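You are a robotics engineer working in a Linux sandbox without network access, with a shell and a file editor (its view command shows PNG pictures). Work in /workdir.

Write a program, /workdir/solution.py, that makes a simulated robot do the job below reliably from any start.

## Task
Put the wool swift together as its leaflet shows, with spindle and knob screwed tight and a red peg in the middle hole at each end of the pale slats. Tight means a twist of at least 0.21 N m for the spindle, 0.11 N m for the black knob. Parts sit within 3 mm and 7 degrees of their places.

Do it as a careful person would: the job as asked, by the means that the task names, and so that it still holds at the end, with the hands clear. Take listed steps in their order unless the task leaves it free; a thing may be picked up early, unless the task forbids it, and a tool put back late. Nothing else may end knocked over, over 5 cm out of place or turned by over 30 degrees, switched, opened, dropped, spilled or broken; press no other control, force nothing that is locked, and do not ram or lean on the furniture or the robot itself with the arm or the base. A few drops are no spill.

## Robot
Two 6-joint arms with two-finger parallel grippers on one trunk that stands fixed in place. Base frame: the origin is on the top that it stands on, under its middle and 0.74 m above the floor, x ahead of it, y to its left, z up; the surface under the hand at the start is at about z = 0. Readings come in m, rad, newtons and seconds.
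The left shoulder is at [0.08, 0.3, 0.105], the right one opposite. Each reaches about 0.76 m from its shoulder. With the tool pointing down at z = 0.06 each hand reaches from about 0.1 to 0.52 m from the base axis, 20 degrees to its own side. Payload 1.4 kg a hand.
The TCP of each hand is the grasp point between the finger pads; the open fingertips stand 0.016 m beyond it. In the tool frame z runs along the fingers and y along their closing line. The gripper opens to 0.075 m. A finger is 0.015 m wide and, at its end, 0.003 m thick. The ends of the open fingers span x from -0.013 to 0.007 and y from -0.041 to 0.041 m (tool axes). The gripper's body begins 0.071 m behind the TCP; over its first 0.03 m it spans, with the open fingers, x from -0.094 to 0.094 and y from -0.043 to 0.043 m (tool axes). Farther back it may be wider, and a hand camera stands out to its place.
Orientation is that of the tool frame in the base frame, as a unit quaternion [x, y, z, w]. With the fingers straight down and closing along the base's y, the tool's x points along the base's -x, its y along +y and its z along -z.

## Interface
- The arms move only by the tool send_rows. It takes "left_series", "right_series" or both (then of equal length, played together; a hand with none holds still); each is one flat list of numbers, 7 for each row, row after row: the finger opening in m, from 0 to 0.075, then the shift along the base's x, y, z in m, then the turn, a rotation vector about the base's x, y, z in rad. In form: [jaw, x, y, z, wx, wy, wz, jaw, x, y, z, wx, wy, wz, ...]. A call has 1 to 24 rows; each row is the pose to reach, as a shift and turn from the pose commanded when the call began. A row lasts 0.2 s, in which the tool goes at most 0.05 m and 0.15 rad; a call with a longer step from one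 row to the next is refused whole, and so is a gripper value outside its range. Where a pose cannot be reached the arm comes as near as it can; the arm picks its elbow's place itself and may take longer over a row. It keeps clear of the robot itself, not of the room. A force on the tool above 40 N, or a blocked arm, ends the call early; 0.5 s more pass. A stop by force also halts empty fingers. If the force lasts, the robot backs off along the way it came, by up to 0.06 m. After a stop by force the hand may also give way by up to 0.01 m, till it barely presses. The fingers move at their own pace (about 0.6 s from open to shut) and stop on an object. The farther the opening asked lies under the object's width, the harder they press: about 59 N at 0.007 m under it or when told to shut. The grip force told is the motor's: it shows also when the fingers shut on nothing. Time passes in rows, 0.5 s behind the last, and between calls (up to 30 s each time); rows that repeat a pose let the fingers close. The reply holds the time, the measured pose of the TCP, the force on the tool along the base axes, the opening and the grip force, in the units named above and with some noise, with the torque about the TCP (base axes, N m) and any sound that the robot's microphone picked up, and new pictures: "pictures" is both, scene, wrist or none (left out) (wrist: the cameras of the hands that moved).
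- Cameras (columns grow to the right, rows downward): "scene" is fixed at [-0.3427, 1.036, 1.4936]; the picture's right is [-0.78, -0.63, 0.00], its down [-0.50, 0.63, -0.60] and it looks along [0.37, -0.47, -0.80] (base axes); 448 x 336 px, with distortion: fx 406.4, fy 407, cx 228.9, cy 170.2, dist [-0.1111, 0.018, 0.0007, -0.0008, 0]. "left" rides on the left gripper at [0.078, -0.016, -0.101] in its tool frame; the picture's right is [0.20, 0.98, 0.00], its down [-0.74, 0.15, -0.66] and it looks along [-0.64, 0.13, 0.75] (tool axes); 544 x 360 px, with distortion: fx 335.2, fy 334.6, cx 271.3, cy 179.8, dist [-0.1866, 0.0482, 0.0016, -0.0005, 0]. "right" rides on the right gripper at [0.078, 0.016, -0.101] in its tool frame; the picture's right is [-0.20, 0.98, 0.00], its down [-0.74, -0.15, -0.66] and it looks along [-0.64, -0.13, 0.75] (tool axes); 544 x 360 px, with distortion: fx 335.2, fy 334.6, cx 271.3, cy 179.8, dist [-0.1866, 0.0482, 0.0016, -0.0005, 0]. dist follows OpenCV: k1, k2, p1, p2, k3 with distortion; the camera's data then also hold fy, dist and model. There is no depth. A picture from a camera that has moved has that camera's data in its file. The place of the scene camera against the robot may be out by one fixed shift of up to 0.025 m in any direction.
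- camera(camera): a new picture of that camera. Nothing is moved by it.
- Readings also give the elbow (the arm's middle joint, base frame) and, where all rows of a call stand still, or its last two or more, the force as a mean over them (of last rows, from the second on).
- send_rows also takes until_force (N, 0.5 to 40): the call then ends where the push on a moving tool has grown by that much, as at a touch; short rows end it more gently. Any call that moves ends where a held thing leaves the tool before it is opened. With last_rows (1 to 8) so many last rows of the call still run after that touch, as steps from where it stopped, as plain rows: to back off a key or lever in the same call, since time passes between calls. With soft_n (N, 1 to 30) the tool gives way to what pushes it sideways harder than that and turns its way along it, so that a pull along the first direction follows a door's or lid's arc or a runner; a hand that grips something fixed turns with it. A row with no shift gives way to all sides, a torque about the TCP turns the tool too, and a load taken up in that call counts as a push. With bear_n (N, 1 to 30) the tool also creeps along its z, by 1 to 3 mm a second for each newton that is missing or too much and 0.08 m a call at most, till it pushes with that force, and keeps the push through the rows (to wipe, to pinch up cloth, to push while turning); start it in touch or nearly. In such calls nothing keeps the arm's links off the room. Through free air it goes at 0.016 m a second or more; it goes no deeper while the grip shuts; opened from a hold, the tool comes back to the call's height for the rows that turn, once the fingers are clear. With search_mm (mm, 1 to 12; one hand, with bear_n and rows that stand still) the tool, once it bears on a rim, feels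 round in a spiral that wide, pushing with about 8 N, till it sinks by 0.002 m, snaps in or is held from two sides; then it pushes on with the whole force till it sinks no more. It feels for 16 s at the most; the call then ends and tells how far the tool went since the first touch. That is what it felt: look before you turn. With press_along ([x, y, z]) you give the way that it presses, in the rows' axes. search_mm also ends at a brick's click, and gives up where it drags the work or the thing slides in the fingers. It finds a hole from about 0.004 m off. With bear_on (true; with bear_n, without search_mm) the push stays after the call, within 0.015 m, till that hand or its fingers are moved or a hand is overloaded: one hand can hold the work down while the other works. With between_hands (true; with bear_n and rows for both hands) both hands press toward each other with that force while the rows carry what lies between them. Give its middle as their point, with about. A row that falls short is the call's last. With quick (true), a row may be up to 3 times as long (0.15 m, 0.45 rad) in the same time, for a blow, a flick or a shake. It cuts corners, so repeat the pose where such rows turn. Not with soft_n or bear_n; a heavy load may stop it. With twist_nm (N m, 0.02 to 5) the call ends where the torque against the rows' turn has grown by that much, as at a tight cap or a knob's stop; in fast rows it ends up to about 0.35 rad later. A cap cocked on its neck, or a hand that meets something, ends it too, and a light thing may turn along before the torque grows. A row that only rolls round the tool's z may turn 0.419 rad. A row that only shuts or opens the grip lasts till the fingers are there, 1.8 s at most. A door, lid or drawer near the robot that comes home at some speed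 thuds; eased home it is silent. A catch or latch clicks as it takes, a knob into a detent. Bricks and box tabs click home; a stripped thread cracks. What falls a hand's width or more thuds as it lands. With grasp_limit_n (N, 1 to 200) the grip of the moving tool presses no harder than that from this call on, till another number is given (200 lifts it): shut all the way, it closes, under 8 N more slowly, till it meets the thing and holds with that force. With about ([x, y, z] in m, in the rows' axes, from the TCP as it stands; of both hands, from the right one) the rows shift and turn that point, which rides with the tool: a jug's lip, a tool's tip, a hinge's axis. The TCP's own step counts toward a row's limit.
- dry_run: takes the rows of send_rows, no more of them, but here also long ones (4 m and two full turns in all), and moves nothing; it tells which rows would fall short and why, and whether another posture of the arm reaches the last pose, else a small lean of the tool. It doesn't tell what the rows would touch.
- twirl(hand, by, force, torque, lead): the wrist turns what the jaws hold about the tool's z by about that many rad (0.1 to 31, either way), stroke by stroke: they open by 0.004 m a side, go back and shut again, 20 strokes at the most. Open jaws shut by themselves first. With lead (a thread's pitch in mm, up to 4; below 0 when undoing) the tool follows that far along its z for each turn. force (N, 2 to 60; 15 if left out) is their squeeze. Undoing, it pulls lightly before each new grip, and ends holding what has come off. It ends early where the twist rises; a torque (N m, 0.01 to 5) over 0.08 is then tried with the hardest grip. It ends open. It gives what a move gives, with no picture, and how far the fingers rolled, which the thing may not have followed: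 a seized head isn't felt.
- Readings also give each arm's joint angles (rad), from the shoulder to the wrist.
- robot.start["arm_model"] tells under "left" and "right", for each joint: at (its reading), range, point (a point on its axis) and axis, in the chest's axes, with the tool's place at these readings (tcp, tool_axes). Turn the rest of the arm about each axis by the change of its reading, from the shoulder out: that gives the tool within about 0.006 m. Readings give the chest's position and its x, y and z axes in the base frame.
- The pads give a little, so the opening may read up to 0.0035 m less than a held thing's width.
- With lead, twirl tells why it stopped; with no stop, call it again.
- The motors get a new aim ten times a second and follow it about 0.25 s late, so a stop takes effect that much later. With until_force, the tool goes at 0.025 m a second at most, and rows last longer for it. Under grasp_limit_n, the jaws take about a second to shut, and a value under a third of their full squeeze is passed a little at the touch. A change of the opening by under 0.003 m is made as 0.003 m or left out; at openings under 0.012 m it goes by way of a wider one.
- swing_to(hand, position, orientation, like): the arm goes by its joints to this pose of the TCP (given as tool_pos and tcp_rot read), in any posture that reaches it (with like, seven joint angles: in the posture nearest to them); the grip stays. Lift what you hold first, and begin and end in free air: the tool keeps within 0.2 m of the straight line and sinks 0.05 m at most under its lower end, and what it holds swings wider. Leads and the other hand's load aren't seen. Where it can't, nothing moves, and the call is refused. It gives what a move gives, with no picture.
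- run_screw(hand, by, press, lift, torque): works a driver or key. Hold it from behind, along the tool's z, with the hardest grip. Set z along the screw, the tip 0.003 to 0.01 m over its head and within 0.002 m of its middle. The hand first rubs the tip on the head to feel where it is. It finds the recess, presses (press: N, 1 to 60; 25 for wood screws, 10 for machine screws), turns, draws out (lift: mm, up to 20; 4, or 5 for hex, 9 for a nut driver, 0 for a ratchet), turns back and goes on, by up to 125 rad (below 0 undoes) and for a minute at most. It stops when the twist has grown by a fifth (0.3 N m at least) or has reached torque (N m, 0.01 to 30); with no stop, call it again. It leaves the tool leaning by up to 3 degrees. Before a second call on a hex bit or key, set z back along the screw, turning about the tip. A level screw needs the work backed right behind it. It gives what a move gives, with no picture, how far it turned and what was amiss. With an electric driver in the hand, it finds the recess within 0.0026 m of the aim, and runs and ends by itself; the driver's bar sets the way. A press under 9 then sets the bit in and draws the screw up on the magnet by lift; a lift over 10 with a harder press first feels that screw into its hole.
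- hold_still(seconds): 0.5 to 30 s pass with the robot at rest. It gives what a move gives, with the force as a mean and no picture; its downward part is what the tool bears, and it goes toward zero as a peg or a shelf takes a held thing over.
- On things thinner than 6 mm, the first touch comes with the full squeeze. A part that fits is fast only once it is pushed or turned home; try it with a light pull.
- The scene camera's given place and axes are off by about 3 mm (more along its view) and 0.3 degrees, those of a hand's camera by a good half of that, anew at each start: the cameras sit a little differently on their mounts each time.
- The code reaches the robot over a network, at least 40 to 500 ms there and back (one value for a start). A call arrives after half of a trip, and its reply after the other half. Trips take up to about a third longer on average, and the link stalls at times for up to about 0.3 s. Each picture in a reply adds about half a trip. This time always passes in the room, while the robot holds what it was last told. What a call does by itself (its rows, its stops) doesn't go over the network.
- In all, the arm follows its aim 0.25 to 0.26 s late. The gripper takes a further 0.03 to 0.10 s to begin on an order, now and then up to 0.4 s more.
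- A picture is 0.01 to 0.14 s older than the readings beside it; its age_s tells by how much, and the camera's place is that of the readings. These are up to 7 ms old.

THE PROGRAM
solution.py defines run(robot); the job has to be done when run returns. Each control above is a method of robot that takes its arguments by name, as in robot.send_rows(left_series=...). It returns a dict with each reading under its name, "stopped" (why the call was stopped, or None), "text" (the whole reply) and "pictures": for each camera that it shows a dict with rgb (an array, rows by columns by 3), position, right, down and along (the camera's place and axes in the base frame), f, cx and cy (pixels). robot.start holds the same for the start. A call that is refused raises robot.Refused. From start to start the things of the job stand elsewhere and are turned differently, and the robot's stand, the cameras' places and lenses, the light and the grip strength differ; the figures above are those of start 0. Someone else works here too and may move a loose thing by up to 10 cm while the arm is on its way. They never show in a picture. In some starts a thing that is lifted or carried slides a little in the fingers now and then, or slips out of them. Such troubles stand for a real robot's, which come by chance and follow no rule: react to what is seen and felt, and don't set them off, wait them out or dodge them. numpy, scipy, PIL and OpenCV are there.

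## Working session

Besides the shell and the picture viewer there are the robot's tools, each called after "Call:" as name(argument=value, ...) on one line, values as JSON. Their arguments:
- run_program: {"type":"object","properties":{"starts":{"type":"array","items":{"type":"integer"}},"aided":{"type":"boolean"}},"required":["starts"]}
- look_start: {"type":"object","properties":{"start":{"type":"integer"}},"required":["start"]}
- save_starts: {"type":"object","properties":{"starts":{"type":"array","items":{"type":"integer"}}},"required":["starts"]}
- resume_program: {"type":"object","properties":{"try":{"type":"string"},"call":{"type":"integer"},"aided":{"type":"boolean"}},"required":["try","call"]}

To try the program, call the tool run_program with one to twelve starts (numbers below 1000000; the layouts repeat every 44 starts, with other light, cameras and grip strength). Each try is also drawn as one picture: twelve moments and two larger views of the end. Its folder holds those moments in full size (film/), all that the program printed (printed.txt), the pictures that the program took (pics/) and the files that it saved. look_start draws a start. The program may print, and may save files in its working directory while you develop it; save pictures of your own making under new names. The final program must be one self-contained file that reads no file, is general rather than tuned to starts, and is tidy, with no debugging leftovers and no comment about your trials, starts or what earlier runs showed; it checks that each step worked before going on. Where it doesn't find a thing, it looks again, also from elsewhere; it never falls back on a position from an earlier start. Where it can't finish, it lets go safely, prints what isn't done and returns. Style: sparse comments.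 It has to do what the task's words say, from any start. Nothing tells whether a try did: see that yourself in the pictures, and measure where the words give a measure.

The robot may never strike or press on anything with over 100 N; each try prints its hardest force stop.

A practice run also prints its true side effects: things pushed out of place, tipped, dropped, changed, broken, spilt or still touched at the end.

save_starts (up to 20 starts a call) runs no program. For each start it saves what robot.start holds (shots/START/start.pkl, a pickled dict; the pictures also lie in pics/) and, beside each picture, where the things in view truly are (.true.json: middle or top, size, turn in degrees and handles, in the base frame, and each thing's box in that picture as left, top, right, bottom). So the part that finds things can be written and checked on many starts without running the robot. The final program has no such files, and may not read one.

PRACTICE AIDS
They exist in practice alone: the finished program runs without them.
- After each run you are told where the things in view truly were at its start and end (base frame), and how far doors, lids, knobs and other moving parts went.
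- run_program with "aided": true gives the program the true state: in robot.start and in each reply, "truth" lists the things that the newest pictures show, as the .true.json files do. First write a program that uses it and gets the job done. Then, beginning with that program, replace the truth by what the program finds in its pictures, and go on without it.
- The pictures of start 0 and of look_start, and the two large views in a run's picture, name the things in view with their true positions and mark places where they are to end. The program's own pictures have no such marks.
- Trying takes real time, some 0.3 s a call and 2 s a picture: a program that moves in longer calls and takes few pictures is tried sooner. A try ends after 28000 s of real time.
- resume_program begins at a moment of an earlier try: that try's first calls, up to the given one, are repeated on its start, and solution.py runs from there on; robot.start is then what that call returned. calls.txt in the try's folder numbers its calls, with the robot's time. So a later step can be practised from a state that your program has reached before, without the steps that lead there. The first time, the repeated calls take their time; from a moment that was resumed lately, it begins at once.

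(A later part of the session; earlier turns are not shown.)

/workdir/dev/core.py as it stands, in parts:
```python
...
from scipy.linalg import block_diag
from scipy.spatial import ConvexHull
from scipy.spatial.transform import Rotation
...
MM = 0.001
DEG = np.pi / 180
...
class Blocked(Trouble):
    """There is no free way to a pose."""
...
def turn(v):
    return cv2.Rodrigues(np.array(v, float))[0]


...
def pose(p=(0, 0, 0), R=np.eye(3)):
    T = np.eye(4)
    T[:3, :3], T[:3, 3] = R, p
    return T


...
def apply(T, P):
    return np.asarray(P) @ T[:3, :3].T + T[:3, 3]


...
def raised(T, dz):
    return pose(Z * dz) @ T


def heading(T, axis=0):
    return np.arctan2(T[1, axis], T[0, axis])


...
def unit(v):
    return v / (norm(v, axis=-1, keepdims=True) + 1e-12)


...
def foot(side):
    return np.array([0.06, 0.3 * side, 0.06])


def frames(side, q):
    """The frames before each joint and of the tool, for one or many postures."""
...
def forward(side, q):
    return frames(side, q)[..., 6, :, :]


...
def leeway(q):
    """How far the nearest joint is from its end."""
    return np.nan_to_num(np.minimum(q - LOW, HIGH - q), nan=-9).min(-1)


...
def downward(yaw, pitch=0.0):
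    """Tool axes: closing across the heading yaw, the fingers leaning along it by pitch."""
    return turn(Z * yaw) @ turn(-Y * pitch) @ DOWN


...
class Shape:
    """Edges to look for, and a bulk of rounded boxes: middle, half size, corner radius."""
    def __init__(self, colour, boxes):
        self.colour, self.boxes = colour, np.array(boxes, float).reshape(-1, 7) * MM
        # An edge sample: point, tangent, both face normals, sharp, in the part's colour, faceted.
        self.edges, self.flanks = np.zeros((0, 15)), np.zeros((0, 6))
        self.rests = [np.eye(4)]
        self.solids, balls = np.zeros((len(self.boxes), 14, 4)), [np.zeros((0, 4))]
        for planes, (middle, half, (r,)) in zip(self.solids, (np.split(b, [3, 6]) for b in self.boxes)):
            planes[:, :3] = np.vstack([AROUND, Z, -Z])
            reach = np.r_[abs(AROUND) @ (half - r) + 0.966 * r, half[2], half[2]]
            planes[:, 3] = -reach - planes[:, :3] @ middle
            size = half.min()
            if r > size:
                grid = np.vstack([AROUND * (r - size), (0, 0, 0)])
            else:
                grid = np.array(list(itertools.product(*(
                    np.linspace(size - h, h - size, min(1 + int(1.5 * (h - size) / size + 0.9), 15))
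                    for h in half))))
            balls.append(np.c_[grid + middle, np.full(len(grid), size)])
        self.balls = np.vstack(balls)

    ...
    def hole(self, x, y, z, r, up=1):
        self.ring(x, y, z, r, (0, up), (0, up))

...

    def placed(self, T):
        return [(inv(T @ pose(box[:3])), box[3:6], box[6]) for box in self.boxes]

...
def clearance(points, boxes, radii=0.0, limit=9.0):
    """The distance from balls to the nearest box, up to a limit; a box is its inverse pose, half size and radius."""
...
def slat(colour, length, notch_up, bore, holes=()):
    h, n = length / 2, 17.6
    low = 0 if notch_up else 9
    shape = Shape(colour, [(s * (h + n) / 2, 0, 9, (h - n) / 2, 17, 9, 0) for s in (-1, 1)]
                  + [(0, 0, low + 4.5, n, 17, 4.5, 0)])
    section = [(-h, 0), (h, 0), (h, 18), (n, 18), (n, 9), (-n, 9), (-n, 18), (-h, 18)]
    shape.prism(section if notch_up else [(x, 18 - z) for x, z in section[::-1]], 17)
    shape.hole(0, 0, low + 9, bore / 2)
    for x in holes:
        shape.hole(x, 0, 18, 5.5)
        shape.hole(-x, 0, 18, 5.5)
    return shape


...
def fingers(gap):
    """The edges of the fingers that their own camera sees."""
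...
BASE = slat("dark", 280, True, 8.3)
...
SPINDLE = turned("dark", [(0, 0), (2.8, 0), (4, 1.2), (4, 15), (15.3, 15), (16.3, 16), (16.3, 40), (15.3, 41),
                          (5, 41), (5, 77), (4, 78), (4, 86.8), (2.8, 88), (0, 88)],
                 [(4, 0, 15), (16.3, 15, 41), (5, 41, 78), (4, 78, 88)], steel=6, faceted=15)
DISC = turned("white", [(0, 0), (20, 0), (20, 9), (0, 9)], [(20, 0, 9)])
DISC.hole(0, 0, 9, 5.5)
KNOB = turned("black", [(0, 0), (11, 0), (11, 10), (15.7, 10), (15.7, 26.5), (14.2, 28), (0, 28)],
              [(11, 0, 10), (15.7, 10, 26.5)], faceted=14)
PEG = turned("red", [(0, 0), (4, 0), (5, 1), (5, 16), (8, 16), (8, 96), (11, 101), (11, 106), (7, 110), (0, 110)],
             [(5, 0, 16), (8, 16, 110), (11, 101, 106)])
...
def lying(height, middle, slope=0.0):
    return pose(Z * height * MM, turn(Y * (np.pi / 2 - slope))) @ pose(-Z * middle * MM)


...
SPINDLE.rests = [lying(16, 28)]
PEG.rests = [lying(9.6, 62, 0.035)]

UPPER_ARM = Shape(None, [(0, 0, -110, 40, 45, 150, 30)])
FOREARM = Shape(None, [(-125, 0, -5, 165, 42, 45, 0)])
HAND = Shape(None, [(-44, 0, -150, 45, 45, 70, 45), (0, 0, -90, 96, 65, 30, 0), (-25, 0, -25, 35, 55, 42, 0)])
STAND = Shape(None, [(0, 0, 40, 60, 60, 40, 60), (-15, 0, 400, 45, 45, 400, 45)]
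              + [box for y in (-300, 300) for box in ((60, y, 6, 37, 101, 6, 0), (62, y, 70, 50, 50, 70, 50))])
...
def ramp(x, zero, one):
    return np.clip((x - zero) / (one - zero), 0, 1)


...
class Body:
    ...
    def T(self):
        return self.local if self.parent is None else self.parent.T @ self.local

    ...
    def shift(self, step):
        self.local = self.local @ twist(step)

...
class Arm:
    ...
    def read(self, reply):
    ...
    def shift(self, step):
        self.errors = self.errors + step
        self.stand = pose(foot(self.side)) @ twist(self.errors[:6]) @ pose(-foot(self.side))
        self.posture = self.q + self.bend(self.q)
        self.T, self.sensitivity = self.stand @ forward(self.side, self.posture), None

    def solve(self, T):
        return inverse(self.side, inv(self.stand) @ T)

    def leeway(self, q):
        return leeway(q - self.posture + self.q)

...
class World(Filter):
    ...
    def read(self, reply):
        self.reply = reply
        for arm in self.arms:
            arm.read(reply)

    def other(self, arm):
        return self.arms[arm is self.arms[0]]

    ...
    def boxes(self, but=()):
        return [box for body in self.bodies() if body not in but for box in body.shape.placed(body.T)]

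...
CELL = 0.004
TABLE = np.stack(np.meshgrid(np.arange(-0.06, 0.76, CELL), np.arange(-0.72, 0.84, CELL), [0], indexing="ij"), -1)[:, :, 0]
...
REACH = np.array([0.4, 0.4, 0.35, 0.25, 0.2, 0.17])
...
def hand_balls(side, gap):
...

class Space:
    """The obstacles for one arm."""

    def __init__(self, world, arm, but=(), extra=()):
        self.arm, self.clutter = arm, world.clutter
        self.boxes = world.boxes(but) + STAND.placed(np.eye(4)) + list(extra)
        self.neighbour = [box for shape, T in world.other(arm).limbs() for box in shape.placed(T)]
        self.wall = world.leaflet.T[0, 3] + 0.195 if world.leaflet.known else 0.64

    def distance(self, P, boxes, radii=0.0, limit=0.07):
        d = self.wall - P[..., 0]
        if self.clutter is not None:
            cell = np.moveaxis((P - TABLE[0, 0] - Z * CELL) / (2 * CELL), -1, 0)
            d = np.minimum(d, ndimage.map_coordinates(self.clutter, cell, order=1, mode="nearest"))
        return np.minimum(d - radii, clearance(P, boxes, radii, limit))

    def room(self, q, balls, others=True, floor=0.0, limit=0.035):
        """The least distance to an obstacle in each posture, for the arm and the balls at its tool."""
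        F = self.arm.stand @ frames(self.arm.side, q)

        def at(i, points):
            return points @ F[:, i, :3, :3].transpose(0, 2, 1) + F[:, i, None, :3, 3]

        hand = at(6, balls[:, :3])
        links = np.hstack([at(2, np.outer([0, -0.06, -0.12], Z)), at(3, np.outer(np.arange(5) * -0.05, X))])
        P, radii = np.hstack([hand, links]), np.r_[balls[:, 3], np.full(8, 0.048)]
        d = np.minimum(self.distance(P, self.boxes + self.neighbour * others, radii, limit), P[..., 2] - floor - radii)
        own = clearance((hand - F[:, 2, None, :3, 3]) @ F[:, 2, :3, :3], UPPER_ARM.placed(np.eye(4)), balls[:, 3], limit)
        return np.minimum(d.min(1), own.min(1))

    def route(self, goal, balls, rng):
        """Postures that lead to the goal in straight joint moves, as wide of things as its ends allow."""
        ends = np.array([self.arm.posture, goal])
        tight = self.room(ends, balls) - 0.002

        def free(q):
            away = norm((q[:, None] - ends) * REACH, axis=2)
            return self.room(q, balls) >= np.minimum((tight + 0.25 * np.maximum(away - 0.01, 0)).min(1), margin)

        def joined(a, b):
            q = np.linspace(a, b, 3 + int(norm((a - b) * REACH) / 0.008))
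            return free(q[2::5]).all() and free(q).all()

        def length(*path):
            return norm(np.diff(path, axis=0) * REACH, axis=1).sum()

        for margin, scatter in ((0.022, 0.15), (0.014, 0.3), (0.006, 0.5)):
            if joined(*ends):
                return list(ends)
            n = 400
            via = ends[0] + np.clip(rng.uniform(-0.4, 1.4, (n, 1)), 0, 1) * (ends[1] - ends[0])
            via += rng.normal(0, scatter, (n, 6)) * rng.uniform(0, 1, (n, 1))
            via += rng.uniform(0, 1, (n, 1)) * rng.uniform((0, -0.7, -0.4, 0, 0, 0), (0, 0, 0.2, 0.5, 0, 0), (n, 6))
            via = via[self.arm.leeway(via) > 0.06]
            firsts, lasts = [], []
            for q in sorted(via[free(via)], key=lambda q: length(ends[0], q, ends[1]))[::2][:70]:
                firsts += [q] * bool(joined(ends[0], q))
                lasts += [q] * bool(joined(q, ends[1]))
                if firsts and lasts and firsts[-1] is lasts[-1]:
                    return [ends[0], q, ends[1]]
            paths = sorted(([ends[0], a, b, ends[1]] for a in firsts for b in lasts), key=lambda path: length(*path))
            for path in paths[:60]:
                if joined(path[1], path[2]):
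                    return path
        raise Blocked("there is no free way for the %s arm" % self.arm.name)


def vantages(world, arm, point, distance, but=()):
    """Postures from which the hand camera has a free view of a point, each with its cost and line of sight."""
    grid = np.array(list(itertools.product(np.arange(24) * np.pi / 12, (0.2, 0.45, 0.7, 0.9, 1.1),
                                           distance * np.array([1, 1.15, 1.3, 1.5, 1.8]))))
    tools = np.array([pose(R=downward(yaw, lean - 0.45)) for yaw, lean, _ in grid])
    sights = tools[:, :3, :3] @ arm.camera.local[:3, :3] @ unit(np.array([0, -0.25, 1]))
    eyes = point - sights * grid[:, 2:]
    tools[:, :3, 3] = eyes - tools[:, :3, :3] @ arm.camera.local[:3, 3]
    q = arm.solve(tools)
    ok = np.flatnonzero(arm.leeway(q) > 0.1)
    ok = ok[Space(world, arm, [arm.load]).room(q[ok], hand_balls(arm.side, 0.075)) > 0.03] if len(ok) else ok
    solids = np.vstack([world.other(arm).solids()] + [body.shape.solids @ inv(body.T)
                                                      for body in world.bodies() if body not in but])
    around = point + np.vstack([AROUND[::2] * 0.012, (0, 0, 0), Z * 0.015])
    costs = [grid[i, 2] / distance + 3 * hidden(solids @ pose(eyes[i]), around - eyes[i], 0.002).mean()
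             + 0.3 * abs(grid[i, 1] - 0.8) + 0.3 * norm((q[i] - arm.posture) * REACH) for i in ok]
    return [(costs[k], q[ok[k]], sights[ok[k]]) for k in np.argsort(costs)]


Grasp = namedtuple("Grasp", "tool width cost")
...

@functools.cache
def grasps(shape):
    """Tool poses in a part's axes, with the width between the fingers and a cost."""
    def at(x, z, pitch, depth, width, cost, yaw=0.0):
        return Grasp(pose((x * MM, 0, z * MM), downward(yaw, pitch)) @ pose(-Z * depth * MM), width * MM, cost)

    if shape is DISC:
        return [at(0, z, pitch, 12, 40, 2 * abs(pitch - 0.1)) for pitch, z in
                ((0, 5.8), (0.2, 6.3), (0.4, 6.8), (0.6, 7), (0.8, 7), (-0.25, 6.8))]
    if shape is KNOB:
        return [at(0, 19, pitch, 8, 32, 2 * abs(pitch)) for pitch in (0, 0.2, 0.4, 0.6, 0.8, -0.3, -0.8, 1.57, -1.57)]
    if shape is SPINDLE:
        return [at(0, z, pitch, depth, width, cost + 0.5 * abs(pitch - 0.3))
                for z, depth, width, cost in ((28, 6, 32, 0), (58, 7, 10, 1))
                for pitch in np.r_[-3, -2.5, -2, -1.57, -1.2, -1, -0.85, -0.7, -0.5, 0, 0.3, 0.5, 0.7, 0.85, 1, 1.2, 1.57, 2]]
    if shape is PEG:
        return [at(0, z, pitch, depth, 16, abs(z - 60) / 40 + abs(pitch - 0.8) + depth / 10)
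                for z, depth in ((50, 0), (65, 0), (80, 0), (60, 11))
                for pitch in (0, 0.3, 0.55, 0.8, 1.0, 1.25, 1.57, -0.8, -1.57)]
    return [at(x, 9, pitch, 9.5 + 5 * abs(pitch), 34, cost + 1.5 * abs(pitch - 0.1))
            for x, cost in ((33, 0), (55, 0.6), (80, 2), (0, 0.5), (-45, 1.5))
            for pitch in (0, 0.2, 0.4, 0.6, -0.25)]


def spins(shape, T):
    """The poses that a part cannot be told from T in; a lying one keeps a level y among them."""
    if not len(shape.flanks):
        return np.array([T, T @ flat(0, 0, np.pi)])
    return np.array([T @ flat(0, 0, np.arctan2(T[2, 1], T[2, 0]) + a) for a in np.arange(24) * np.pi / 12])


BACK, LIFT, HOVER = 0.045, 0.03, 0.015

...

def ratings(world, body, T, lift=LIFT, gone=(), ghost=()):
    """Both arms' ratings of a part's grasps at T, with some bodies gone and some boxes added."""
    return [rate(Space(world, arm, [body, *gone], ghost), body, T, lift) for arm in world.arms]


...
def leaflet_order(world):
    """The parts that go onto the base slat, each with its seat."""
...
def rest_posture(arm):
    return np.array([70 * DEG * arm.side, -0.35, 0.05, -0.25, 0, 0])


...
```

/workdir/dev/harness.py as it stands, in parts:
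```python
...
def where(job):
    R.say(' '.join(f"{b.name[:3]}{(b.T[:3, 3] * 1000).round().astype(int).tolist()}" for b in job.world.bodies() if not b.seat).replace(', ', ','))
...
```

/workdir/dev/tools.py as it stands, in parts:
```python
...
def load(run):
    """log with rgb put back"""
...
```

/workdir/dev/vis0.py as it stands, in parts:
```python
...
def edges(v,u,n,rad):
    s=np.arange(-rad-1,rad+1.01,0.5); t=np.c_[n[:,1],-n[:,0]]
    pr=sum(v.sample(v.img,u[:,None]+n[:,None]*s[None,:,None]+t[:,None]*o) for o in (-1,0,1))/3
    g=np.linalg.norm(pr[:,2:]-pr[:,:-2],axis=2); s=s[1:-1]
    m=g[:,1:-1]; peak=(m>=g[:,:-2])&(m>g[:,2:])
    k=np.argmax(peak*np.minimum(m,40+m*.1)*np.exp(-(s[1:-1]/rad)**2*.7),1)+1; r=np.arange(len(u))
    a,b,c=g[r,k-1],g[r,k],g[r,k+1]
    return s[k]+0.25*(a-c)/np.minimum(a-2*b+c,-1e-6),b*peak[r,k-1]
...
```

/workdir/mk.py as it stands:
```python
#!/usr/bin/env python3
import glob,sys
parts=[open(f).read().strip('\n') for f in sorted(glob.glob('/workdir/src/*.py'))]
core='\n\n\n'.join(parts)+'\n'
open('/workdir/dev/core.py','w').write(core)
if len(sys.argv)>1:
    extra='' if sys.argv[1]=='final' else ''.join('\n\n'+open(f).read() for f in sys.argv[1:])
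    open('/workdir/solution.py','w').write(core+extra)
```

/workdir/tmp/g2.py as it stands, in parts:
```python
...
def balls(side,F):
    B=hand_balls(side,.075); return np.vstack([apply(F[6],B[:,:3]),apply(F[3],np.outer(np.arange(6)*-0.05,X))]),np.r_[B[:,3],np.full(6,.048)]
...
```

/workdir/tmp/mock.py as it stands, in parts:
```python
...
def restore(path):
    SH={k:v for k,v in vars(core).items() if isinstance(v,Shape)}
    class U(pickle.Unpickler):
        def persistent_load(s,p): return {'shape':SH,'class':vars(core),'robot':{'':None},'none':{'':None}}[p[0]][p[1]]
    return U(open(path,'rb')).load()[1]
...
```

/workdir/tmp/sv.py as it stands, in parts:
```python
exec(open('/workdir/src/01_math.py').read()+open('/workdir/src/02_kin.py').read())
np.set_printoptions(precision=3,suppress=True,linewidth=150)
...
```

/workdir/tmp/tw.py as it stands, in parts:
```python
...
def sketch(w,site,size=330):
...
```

```bash
cd /workdir && cat > tmp/q8.py <<'E'
from mock import *
w=restore('runs/023_start3/ck_76.pkl').world
for a in w.arms: a.q=rest_posture(a); a.shift(0)
b=w.spindle; print(b.T, w.block.T, w.base.T[:3,3], heading(w.base.T)/DEG)
print(clearance(apply(b.T,b.shape.balls[:,:3]),w.block.shape.placed(w.block.T),b.shape.balls[:,3]).min())
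for arm,r in zip(w.arms,ratings(w,b,b.T)): print(arm.name,r[0].round(1))
seat=leaflet_order(w)[b]
for arm,r in zip(w.arms,ratings(w,b,seat.anchor.T@seat.local,0.03)): print(arm.name,r[0].round(1))
cv2.imwrite('tmp/a.png',sketch(w,w.base.T,1100))
E
cd tmp && python3 q8.py
```

```text
[[-0.003  0.995  0.095  0.3  ]
 [ 0.065  0.095 -0.993 -0.242]
 [-0.998  0.003 -0.066  0.014]
 [ 0.     0.     0.     1.   ]] [[ 0.999  0.051  0.005  0.405]
 [-0.051  0.999  0.002 -0.295]
 [-0.005 -0.002  1.    -0.001]
 [ 0.     0.     0.     1.   ]] [ 0.267 -0.081  0.   ] 30.35446751568175
0.0068679214
left [inf inf inf inf inf inf inf inf inf inf inf inf inf inf inf inf inf inf inf inf inf inf inf inf inf inf inf inf inf inf inf inf inf inf inf inf]
right [inf inf inf inf inf inf inf inf inf inf inf inf inf inf inf inf inf inf inf inf inf inf inf inf inf inf inf inf inf inf inf inf inf inf inf inf]
left [inf inf inf inf inf inf inf inf inf 5.  2.4 2.6 2.5 2.2 1.9 inf inf inf inf inf inf inf inf inf 1.  0.9 1.1 3.5 0.  0.  0.  0.  0.  0.1 inf inf]
right [inf inf inf inf inf inf inf 2.6 2.7 1.9 2.5 2.8 2.9 2.8 2.6 inf inf inf inf inf inf inf inf 6.3 0.9 0.8 0.6 1.8 0.  0.  0.  0.  0.  0.6 inf inf]
```

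View /workdir/tmp/a.png

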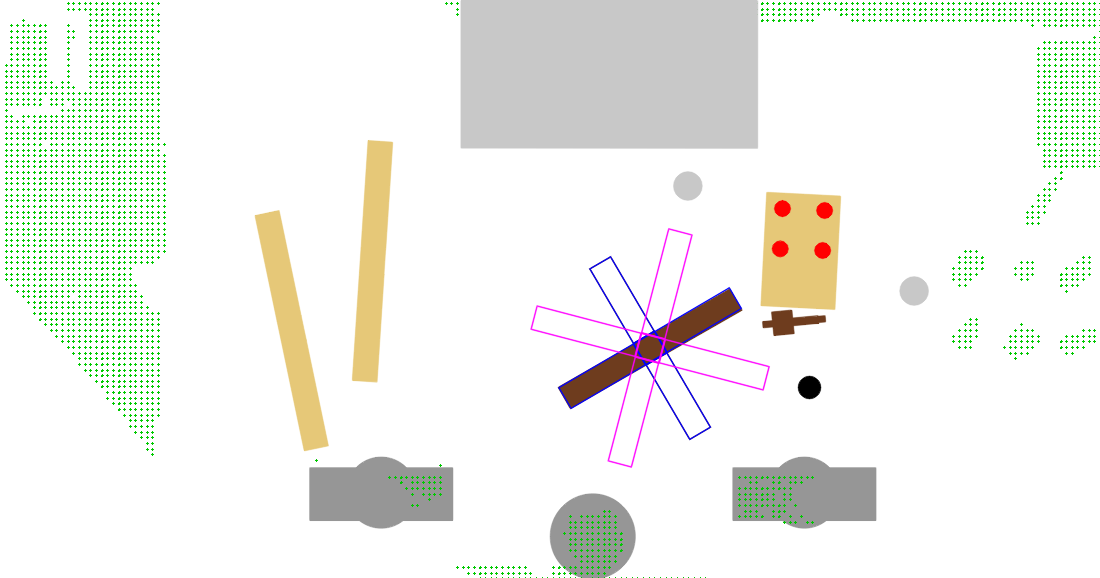

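```bash
cd /workdir && cp -r src bak/src02 && python3 - <<'E'
def sub(path, old, new, count=1):
    s=open(path).read()
    assert s.count(old)>=1, (path, old[:60])
    open(path,'w').write(s.replace(old,new) if count==0 else s.replace(old,new,count))
def between(path, a, b, new):
    s=open(path).read(); i=s.index(a); j=s.index(b,i) if b else len(s)
    open(path,'w').write(s[:i]+new+s[j:])
open('tmp/ed.py','w').write('''def sub(path, old, new):
    s=open('/workdir/src/'+path).read()
    assert s.count(old)==1, (path, s.count(old), old[:60])
    open('/workdir/src/'+path,'w').write(s.replace(old,new))
def span(path, a, b, new):
    s=open('/workdir/src/'+path).read(); i=s.index(a); j=s.index(b,i) if b else len(s)
    open('/workdir/src/'+path,'w').write(s[:i]+new+s[j:])
''')
E
cat > tmp/e1.py <<'E'
from ed import *
sub('01_math.py','from scipy.spatial import','from scipy.sparse.csgraph import dijkstra\nfrom scipy.spatial import')
sub('03_shapes.py','''        self.rests = [np.eye(4)]
''','''        # The poses that it can rest in, and those from which it tips over into a better one.
        self.rests, self.tips = [np.eye(4)], []
''')
sub('03_shapes.py','''    def placed(self, T):''','''    def rolled(self, degrees):
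        """The pose, rolled about x, in which it just touches the table."""
        R = turn(X * degrees * DEG)
        points = self.edges[:, :3] @ R.T
        return pose((0, -points[:, 1].mean(), -points[:, 2].min()), R)

    def middle(self, T):
        return apply(T, self.balls[:, :3].mean(0))

    def placed(self, T):''')
sub('03_shapes.py','''        shape.hole(x, 0, 18, 5.5)
        shape.hole(-x, 0, 18, 5.5)
    return shape''','''        for side, up in itertools.product((-1, 1), (-1, 1)):
            shape.hole(side * x, 0, 9 + 9 * up, 5.5, up)
    shape.rests += [shape.rolled(90), shape.rolled(180)]
    shape.tips = [shape.rolled(35), shape.rolled(111)]
    return shape''')
sub('03_shapes.py','''    shape.hole(0, 0, low + 9, bore / 2)
''','''    shape.hole(0, 0, low + 9, bore / 2)
    shape.hole(0, 0, low, bore / 2, -1)
''')
sub('03_shapes.py','''DISC.hole(0, 0, 9, 5.5)
''','''DISC.hole(0, 0, 9, 5.5)
DISC.hole(0, 0, 0, 5.5, -1)
''')
sub('03_shapes.py','''PEG.rests = [lying(9.6, 62, 0.035)]
''','''PEG.rests = [lying(9.6, 62, 0.035)]
KNOB.rests += [KNOB.rolled(90), KNOB.rolled(180)]
DISC.rests, DISC.tips = [np.eye(4), DISC.rolled(90)], [DISC.rolled(40)]
''')
sub('03_shapes.py','''HAND = Shape(None, [(-44, 0, -150, 45, 45, 70, 45), (0, 0, -90, 96, 65, 30, 0), (-25, 0, -25, 35, 55, 42, 0)])''',
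'''HAND = Shape(None, [(-44, 0, -150, 45, 45, 70, 45), (-44, 0, -75, 54, 62, 32, 0), (-25, 0, -14, 33, 52, 30, 0)])
HAND_CAMERA = Shape(None, [(45, 0, -110, 55, 35, 20, 0)])''')

# ---- planning
span('07_plan.py','class Space:','def vantages','''class Space:
    """The obstacles for one arm."""

    # The robot refuses to take its arms nearer to each other than about this.
    GUARD = 0.045

    def __init__(self, world, arm, but=(), extra=()):
        self.arm, self.clutter, other = arm, world.clutter, world.other(arm)
        self.boxes = world.boxes(but) + STAND.placed(np.eye(4)) + list(extra)
        limbs = other.limbs() + [(HAND, raised(other.T, -0.04))] * bool(other.load)
        self.neighbour = [box for shape, T in limbs for box in shape.placed(T)]
        self.camera = HAND_CAMERA.placed(other.T)
        self.wall = world.leaflet.T[0, 3] + 0.195 if world.leaflet.known else 0.64

    def distance(self, P, boxes, radii=0.0, limit=0.07):
        d = self.wall - P[..., 0]
        if self.clutter is not None:
            cell = np.moveaxis((P - TABLE[0, 0] - Z * CELL) / (2 * CELL), -1, 0)
            d = np.minimum(d, ndimage.map_coordinates(self.clutter, cell, order=1, mode="nearest"))
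        return np.minimum(d - radii, clearance(P, boxes, radii, limit))

    def room(self, q, balls, others=True, floor=0.0, limit=0.035):
        """The least distance to an obstacle in each posture, for the arm and the balls at its tool."""
        F = self.arm.stand @ frames(self.arm.side, q)

        def at(i, points):
            return points @ F[:, i, :3, :3].transpose(0, 2, 1) + F[:, i, None, :3, 3]

        hand = at(6, balls[:, :3])
        links = np.hstack([at(2, np.outer([0, -0.06, -0.12], Z)), at(3, np.outer(np.arange(5) * -0.05, X))])
        P, radii = np.hstack([hand, links]), np.r_[balls[:, 3], np.full(8, 0.048)]
        d = np.minimum(self.distance(P, self.boxes + self.camera * others, radii, limit), P[..., 2] - floor - radii)
        if others:
            d = np.minimum(d, clearance(P, self.neighbour, radii + self.GUARD * (radii > 0.0105), limit))
        own = clearance((hand - F[:, 2, None, :3, 3]) @ F[:, 2, :3, :3], UPPER_ARM.placed(np.eye(4)), balls[:, 3], limit)
        return np.minimum(d.min(1), own.min(1))

    def detours(self, ends, balls, scatter, rng, n=300):
        """Postures round about the way between two; they keep a load level and mostly low."""
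        arm, t = self.arm, np.clip(rng.uniform(-0.3, 1.3, (n, 1)), 0, 1)
        tools = arm.stand @ forward(arm.side, ends)
        via = ends[0] + t * (ends[1] - ends[0]) + rng.normal(0, scatter, (n, 6)) * rng.uniform(0, 1, (n, 1))
        if arm.load:
            T = arm.stand @ forward(arm.side, via)
            for tool, up in zip(T, unit((1 - t) * tools[0, 2, :3] + t * tools[1, 2, :3])):
                tool[:3, :3] = between(tool[:3, :3] @ up, Z) @ tool[:3, :3]
            T[:, 2, 3] = 0.024 + rng.exponential(0.25 * scatter, n) - (T[:, 2, :3] @ balls[:, :3].T - balls[:, 3]).min(1)
            via = arm.solve(T)
        else:
            via += rng.uniform(0, 1, (n, 1)) * rng.uniform((0, -0.7, -0.4, 0, 0, 0), (0, 0, 0.2, 0.5, 0, 0), (n, 6))
        exits = [T for step in (0.02, 0.04, 0.07) for T in (raised(tools, step), tools @ pose(-Z * step))]
        via = np.vstack([arm.solve(np.vstack(exits)), via])
        return via[arm.leeway(via) > 0.05]

    def route(self, goal, balls, rng):
        """Postures that lead to the goal in straight joint moves, as wide of things as its ends allow."""
        arm = self.arm
        ends = np.array([arm.posture, goal])
        tight = self.room(ends, balls) - 0.002

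        def free(q):
            away = norm((q[:, None] - ends) * REACH, axis=2)
            return self.room(q, balls) >= np.minimum((tight + 0.25 * np.maximum(away - 0.01, 0)).min(1), margin)

        @functools.cache
        def joined(a, b):
            q = np.linspace(a, b, 3 + int(norm(np.subtract(a, b) * REACH) / 0.008))
            return free(q[2::5]).all() and free(q).all()

        def height(q):
            T = arm.stand @ forward(arm.side, q) @ arm.load.local
            return (T[..., 2, :3] @ arm.load.shape.balls[:, :3].T + T[..., 2, 3:]).max(-1)

        for margin, scatter in ((0.02, 0.15), (0.02, 0.35), (0.013, 0.3), (0.006, 0.5)):
            joined.cache_clear()
            if not arm.load and joined(*map(tuple, ends)):
                return list(ends)
            via = self.detours(ends, balls, scatter, rng)
            nodes = np.vstack([ends, via[free(via)][:70]])
            costs = norm((nodes[:, None] - nodes) * REACH, axis=2)
            if arm.load:
                tops = height(nodes)
                costs *= 0.3 + (tops[:, None] + tops + 4 * height((nodes[:, None] + nodes) / 2)) / 0.3
            costs += 0.05
            for _ in range(300):
                lengths, onward = dijkstra(costs, indices=1, return_predecessors=True)
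                if np.isinf(lengths[0]):
                    break
                path = [0]
                while path[-1] != 1:
                    path.append(onward[path[-1]])
                for a, b in zip(path, path[1:]):
                    if not joined(tuple(nodes[a]), tuple(nodes[b])):
                        costs[a, b] = costs[b, a] = np.inf
                        break
                else:
                    return list(nodes[path])
        raise Blocked("there is no free way for the %s arm" % arm.name)


''')
span('07_plan.py','@functools.cache\ndef grasps','def spins','''@functools.cache
def grasps(shape):
    """Tool poses in a part's axes, with the width between the fingers and a cost."""
    def at(x, z, pitch, depth, width, cost, roll=0):
        R = turn(X * roll * DEG) @ downward(0, pitch)
        return Grasp(pose((x * MM, 0, z * MM), R) @ pose(-Z * depth * MM), width * MM, cost)

    if shape is DISC:
        return [at(0, z, pitch, 12, 40, 2 * abs(pitch - 0.1)) for pitch, z in
                ((0, 5.8), (0.2, 6.3), (0.4, 6.8), (0.6, 7), (0.8, 7), (1, 7), (-0.25, 6.8), (1.3, 4.5), (-1.2, 4.5))]
    if shape is KNOB:
        return [at(0, 19, pitch, 8, 32, 2 * min(abs(pitch), 1))
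                for pitch in (0, 0.2, 0.4, 0.6, 0.8, -0.3, -0.8, 1.57, -1.57, 2.3, -2.3, 3.14)]
    if shape is SPINDLE:
        return [at(0, z, pitch, depth, width, cost + 0.5 * abs(pitch - 0.3))
                for z, depth, width, cost in ((28, 6, 32, 0), (58, 8, 10, 1))
                for pitch in (-3, -2.5, -2, -1.57, -1.2, -1, -0.85, -0.7, -0.5, 0, 0.3, 0.5, 0.7, 0.85, 1, 1.2, 1.57, 2)]
    if shape is PEG:
        # The head is thicker than the shank, so it has to stay outside the fingers.
        return ([at(0, z, pitch, 2, 16, abs(z - 55) / 40 + abs(pitch + 0.6))
                 for z in (42, 55, 68) for pitch in (-0.4, -0.55, -0.7, -0.9, -1.15)]
                + [at(0, z, pitch, 10, 16, 1.5 + abs(abs(pitch) - 0.8)) for z, pitch in
                   ((60, -0.8), (60, -1.1), (60, -1.57), (35, -1.57), (80, -1.57), (45, 1.05), (60, 1.25), (70, 1.57))])
    return ([at(x, 9, pitch, 9.5 + 5 * abs(pitch), 34, cost + 1.5 * abs(pitch - 0.1))
             for x, cost in ((33, 0), (55, 0.6), (80, 2), (0, 0.5), (-45, 1.5)) for pitch in (0, 0.2, 0.4, 0.6, -0.25)]
            + [at(x, 9, pitch, depth, width, abs(x) / 40 + 2 * pitch, roll) for x in (33, -33, 70) for pitch in (0, 0.4)
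               for roll, depth, width in ((90, 19, 18), (-90, 19, 18), (180, 17, 34))])


''')
span('07_plan.py','BACK, LIFT, HOVER','def ratings','''BACK, LIFT, HOVER = 0.04, 0.03, 0.015


def rate(space, body, T, lift):
    """For each grasp of a part at the pose T: the cost, tool pose and jaw opening of the best way to take it."""
    arm, options = space.arm, grasps(body.shape)
    tools = spins(body.shape, T)[None] @ np.array([grasp.tool for grasp in options])[:, None]
    q = arm.solve(np.array([tools, tools @ pose(-Z * BACK / 2), tools @ pose(-Z * BACK),
                            raised(tools, lift / 2), raised(tools, lift)]))
    leeways = arm.leeway(q).min(0)
    strain = 3 * ramp(leeways, 0.3, 0.05) + 0.15 * q[0, ..., 5] ** 2 + 0.8 * q[0, ..., 4] ** 2
    strain += 12 * np.maximum(norm(tools[..., :2, 3] - foot(arm.side)[:2], axis=-1) - 0.45, 0)
    strain[(leeways < 0.05) | (abs(tools[..., 2, 1]) > 0.95) | (tools[..., 2, 2] > 0.1)] = np.inf
    costs, gaps, each = np.full(leeways.shape, np.inf), np.zeros(leeways.shape), np.arange(len(options))
    ranks, widths = strain.argsort(1).argsort(1), np.array([grasp.width for grasp in options])
    near = copy.copy(space)
    near.boxes = space.boxes + body.shape.placed(T)
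    for (first, last), width, (spare, cost) in itertools.product(
            ((0, 1), (1, 5), (5, 24)), set(widths), ((0.02, 0), (0.011, 0.8), (0.006, 2))):
        i, j = np.nonzero((ranks >= first) & (ranks < last) & (widths == width)[:, None]
                          & (costs.min(1)[:, None] > strain + cost + 0.5))
        balls = hand_balls(arm.side, width + spare)
        high = (balls[:, :3] @ tools[i, j, 2, :3].T + tools[i, j, 2, 3] - balls[:, 3:]).min(0) > 0.0005
        i, j = i[high], j[high]
        if len(i):
            room = np.vstack([near.room(q[:3, i, j].reshape(-1, 6), balls, False, -0.004, 0.006).reshape(3, -1),
                              space.room(q[3:, i, j].reshape(-1, 6), balls, False, -0.004, 0.006).reshape(2, -1)]).min(0)
            total = np.where(room > 0.0012, strain[i, j] + cost + 4 * ramp(room, 0.005, 0), np.inf)
            gaps[i, j] = np.where(total < costs[i, j], width + spare, gaps[i, j])
            costs[i, j] = np.minimum(total, costs[i, j])
    best = costs.argmin(1)
    return costs[each, best], tools[each, best], gaps[each, best]


''')
E
cd tmp && python3 e1.py && cd .. && ./mk.py && python3 -c "
import sys; sys.path.insert(0,'dev')
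from core import *
print(BASE.rests[1].round(4), BASE.tips[1].round(4), KNOB.rests[1].round(4), DISC.tips[0].round(4))"
```

```text
[[ 1.      0.      0.      0.    ]
 [ 0.      0.     -1.      0.0088]
 [ 0.      1.      0.      0.017 ]
 [ 0.      0.      0.      1.    ]] [[ 1.      0.      0.      0.    ]
 [ 0.     -0.3584 -0.9336  0.0082]
 [ 0.      0.9336 -0.3584  0.0223]
 [ 0.      0.      0.      1.    ]] [[ 1.      0.      0.      0.    ]
 [ 0.      0.     -1.      0.0171]
 [ 0.      1.      0.      0.0157]
 [ 0.      0.      0.      1.    ]] [[ 1.      0.      0.      0.    ]
 [ 0.      0.766  -0.6428  0.0029]
 [ 0.      0.6428  0.766   0.0129]
 [ 0.      0.      0.      1.    ]]
```

```bash
cd /workdir && ls && wc -l src/* dev/* && cat mk.py && cat src/01_math.py src/02_kin.py
```

```text
bak
dbg
dev
mk.py
pics
runs
shots
solution.py
src
start0
tmp
vw
   101 src/01_math.py
    73 src/02_kin.py
   205 src/03_shapes.py
   205 src/04_vision.py
   313 src/05_world.py
   158 src/06_find.py
   240 src/07_plan.py
   164 src/07z_site.py
   137 src/08_motion.py
   388 src/09_skills.py
   228 src/10_task.py
    83 dev/base0.py
  2229 dev/core.py
     2 dev/full.py
    28 dev/g1.py
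    61 dev/harness.py
    23 dev/tools.py
   130 dev/vis0.py
    18 dev/x1.py
    15 dev/x2.py
    10 dev/x3.py
     9 dev/xlib.py
  4820 total
#!/usr/bin/env python3
import glob,sys
parts=[open(f).read().strip('\n') for f in sorted(glob.glob('/workdir/src/*.py'))]
core='\n\n\n'.join(parts)+'\n'
open('/workdir/dev/core.py','w').write(core)
if len(sys.argv)>1:
    extra='' if sys.argv[1]=='final' else ''.join('\n\n'+open(f).read() for f in sys.argv[1:])
    open('/workdir/solution.py','w').write(core+extra)
"""Assembles the wool swift. Lengths are in m, poses are 4 x 4 matrices in the base frame."""
import copy
import functools
import itertools
from collections import namedtuple

import cv2
import numpy as np
from numpy.linalg import norm
from scipy import ndimage
from scipy.linalg import block_diag
from scipy.sparse.csgraph import dijkstra
from scipy.spatial import ConvexHull
from scipy.spatial.transform import Rotation

X, Y, Z = np.eye(3)
MM = 0.001
DEG = np.pi / 180


class Trouble(Exception):
    """A step could not be done as planned."""


class Blocked(Trouble):
    """There is no free way to a pose."""


class Stopped(Trouble):
    """A move ended before its goal."""


# ---------------------------------------------------------------- geometry

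def turn(v):
    return cv2.Rodrigues(np.array(v, float))[0]


def rotvec(R):
    return Rotation.from_matrix(R).as_rotvec()


def pose(p=(0, 0, 0), R=np.eye(3)):
    T = np.eye(4)
    T[:3, :3], T[:3, 3] = R, p
    return T


def flat(x, y, yaw=0.0, z=0.0):
    return pose((x, y, z), turn(Z * yaw))


def inv(T):
    return pose(-T[:3, :3].T @ T[:3, 3], T[:3, :3].T)


def apply(T, P):
    return np.asarray(P) @ T[:3, :3].T + T[:3, 3]


def twist(v):
    return pose(v[:3], turn(v[3:]))


def untwist(T):
    return np.r_[T[:3, 3], rotvec(T[:3, :3])]


def adjoint(T):
    A = np.zeros((6, 6))
    A[:3, :3] = A[3:, 3:] = T[:3, :3]
    A[:3, 3:] = np.cross(T[:3, 3], T[:3, :3].T).T
    return A


def raised(T, dz):
    return pose(Z * dz) @ T


def heading(T, axis=0):
    return np.arctan2(T[1, axis], T[0, axis])


def wrap(a, period=2 * np.pi):
    return (a + period / 2) % period - period / 2


def unit(v):
    return v / (norm(v, axis=-1, keepdims=True) + 1e-12)


def between(a, b):
    """The shortest rotation that takes direction a to b."""
    w = np.cross(a, b)
    return turn(unit(w) * np.arctan2(norm(w), a @ b))


def spread(shift, angle):
    """Standard deviations of a pose, given in mm and degrees."""
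    return np.r_[np.ones(3) * shift * MM, np.ones(3) * angle * DEG]


# ---------------------------------------------------------------- arm kinematics
# Joints: azimuth, shoulder, elbow, wrist pitch, wrist swing, roll. All zero is the
# upper arm upright, the forearm level and the tool pointing down.

SIDES = {"left": 1, "right": -1}
AXES = np.array([Z, Y, Y, Y, X, Z])
LINKS = np.array([(0.02, 0, 0.045), (0, 0, 0.264), (0.245, 0, 0.06), (0, 0, -0.074),
                  (0, 0, 0), (-0.044, 0, -0.1663)])
DOWN = np.diag([-1.0, 1, -1])
LOW = np.array([-2.58, -1.535, -1.535, -3.106, -1.535, -2.059])
HIGH = np.array([2.58, 2.059, 1.483, -0.035, 1.535, 2.059])


def foot(side):
    return np.array([0.06, 0.3 * side, 0.06])


def frames(side, q):
    """The frames before each joint and of the tool, for one or many postures."""
    q = np.asarray(q)
    F = np.zeros(q.shape[:-1] + (7, 4, 4))
    F[..., 0, :, :] = pose(foot(side))
    for i in range(6):
        K = np.cross(np.eye(3), AXES[i])
        a = q[..., i, None, None]
        R = F[..., i, :3, :3] @ (np.eye(3) + np.sin(a) * K + (1 - np.cos(a)) * (K @ K))
        F[..., i + 1, :3, :3] = R @ DOWN if i == 5 else R
        F[..., i + 1, :3, 3] = F[..., i, :3, 3] + R @ LINKS[i]
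    F[..., 3, 3] = 1
    return F


def forward(side, q):
    return frames(side, q)[..., 6, :, :]


def inverse(side, T):
    """The posture for one or many tool poses; not a number where there is none."""
    R = T[..., :3, :3] @ DOWN
    w = T[..., :3, 3] - R @ LINKS[5] - foot(side)
    azimuth = np.arctan2(w[..., 1], w[..., 0])
    c, s = np.cos(azimuth)[..., None], np.sin(azimuth)[..., None]
    ahead, across = c * R[..., 0, :] + s * R[..., 1, :], c * R[..., 1, :] - s * R[..., 0, :]
    pitch = np.arctan2(ahead[..., 2], R[..., 2, 2])
    r = np.hypot(w[..., 0], w[..., 1]) - 0.02 + 0.074 * np.sin(pitch)
    z = w[..., 2] - 0.045 + 0.074 * np.cos(pitch)
    d, upper, fore = np.hypot(r, z), 0.264, norm(LINKS[2])
    with np.errstate(invalid="ignore"):
        shoulder = np.arctan2(r, z) - np.arccos((d * d + upper ** 2 - fore ** 2) / (2 * d * upper))
    slope = np.arctan2(r - upper * np.sin(shoulder), z - upper * np.cos(shoulder))
    slope = slope - np.arctan2(0.245, 0.06)
    return np.stack([azimuth, shoulder, slope - shoulder, pitch - slope,
                     -np.arcsin(np.clip(across[..., 2], -1, 1)),
                     np.arctan2(across[..., 0], across[..., 1])], -1)


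def leeway(q):
    """How far the nearest joint is from its end."""
    return np.nan_to_num(np.minimum(q - LOW, HIGH - q), nan=-9).min(-1)


def jacobian(side, q, point):
    """Motion of a point on the tool, and its turn, for each joint."""
    F = frames(side, q)[:6]
    axes = np.einsum("nij,nj->ni", F[:, :3, :3], AXES)
    return np.c_[np.cross(axes, point - F[:, :3, 3]), axes].T


def downward(yaw, pitch=0.0):
    """Tool axes: closing across the heading yaw, the fingers leaning along it by pitch."""
    return turn(Z * yaw) @ turn(-Y * pitch) @ DOWN
```

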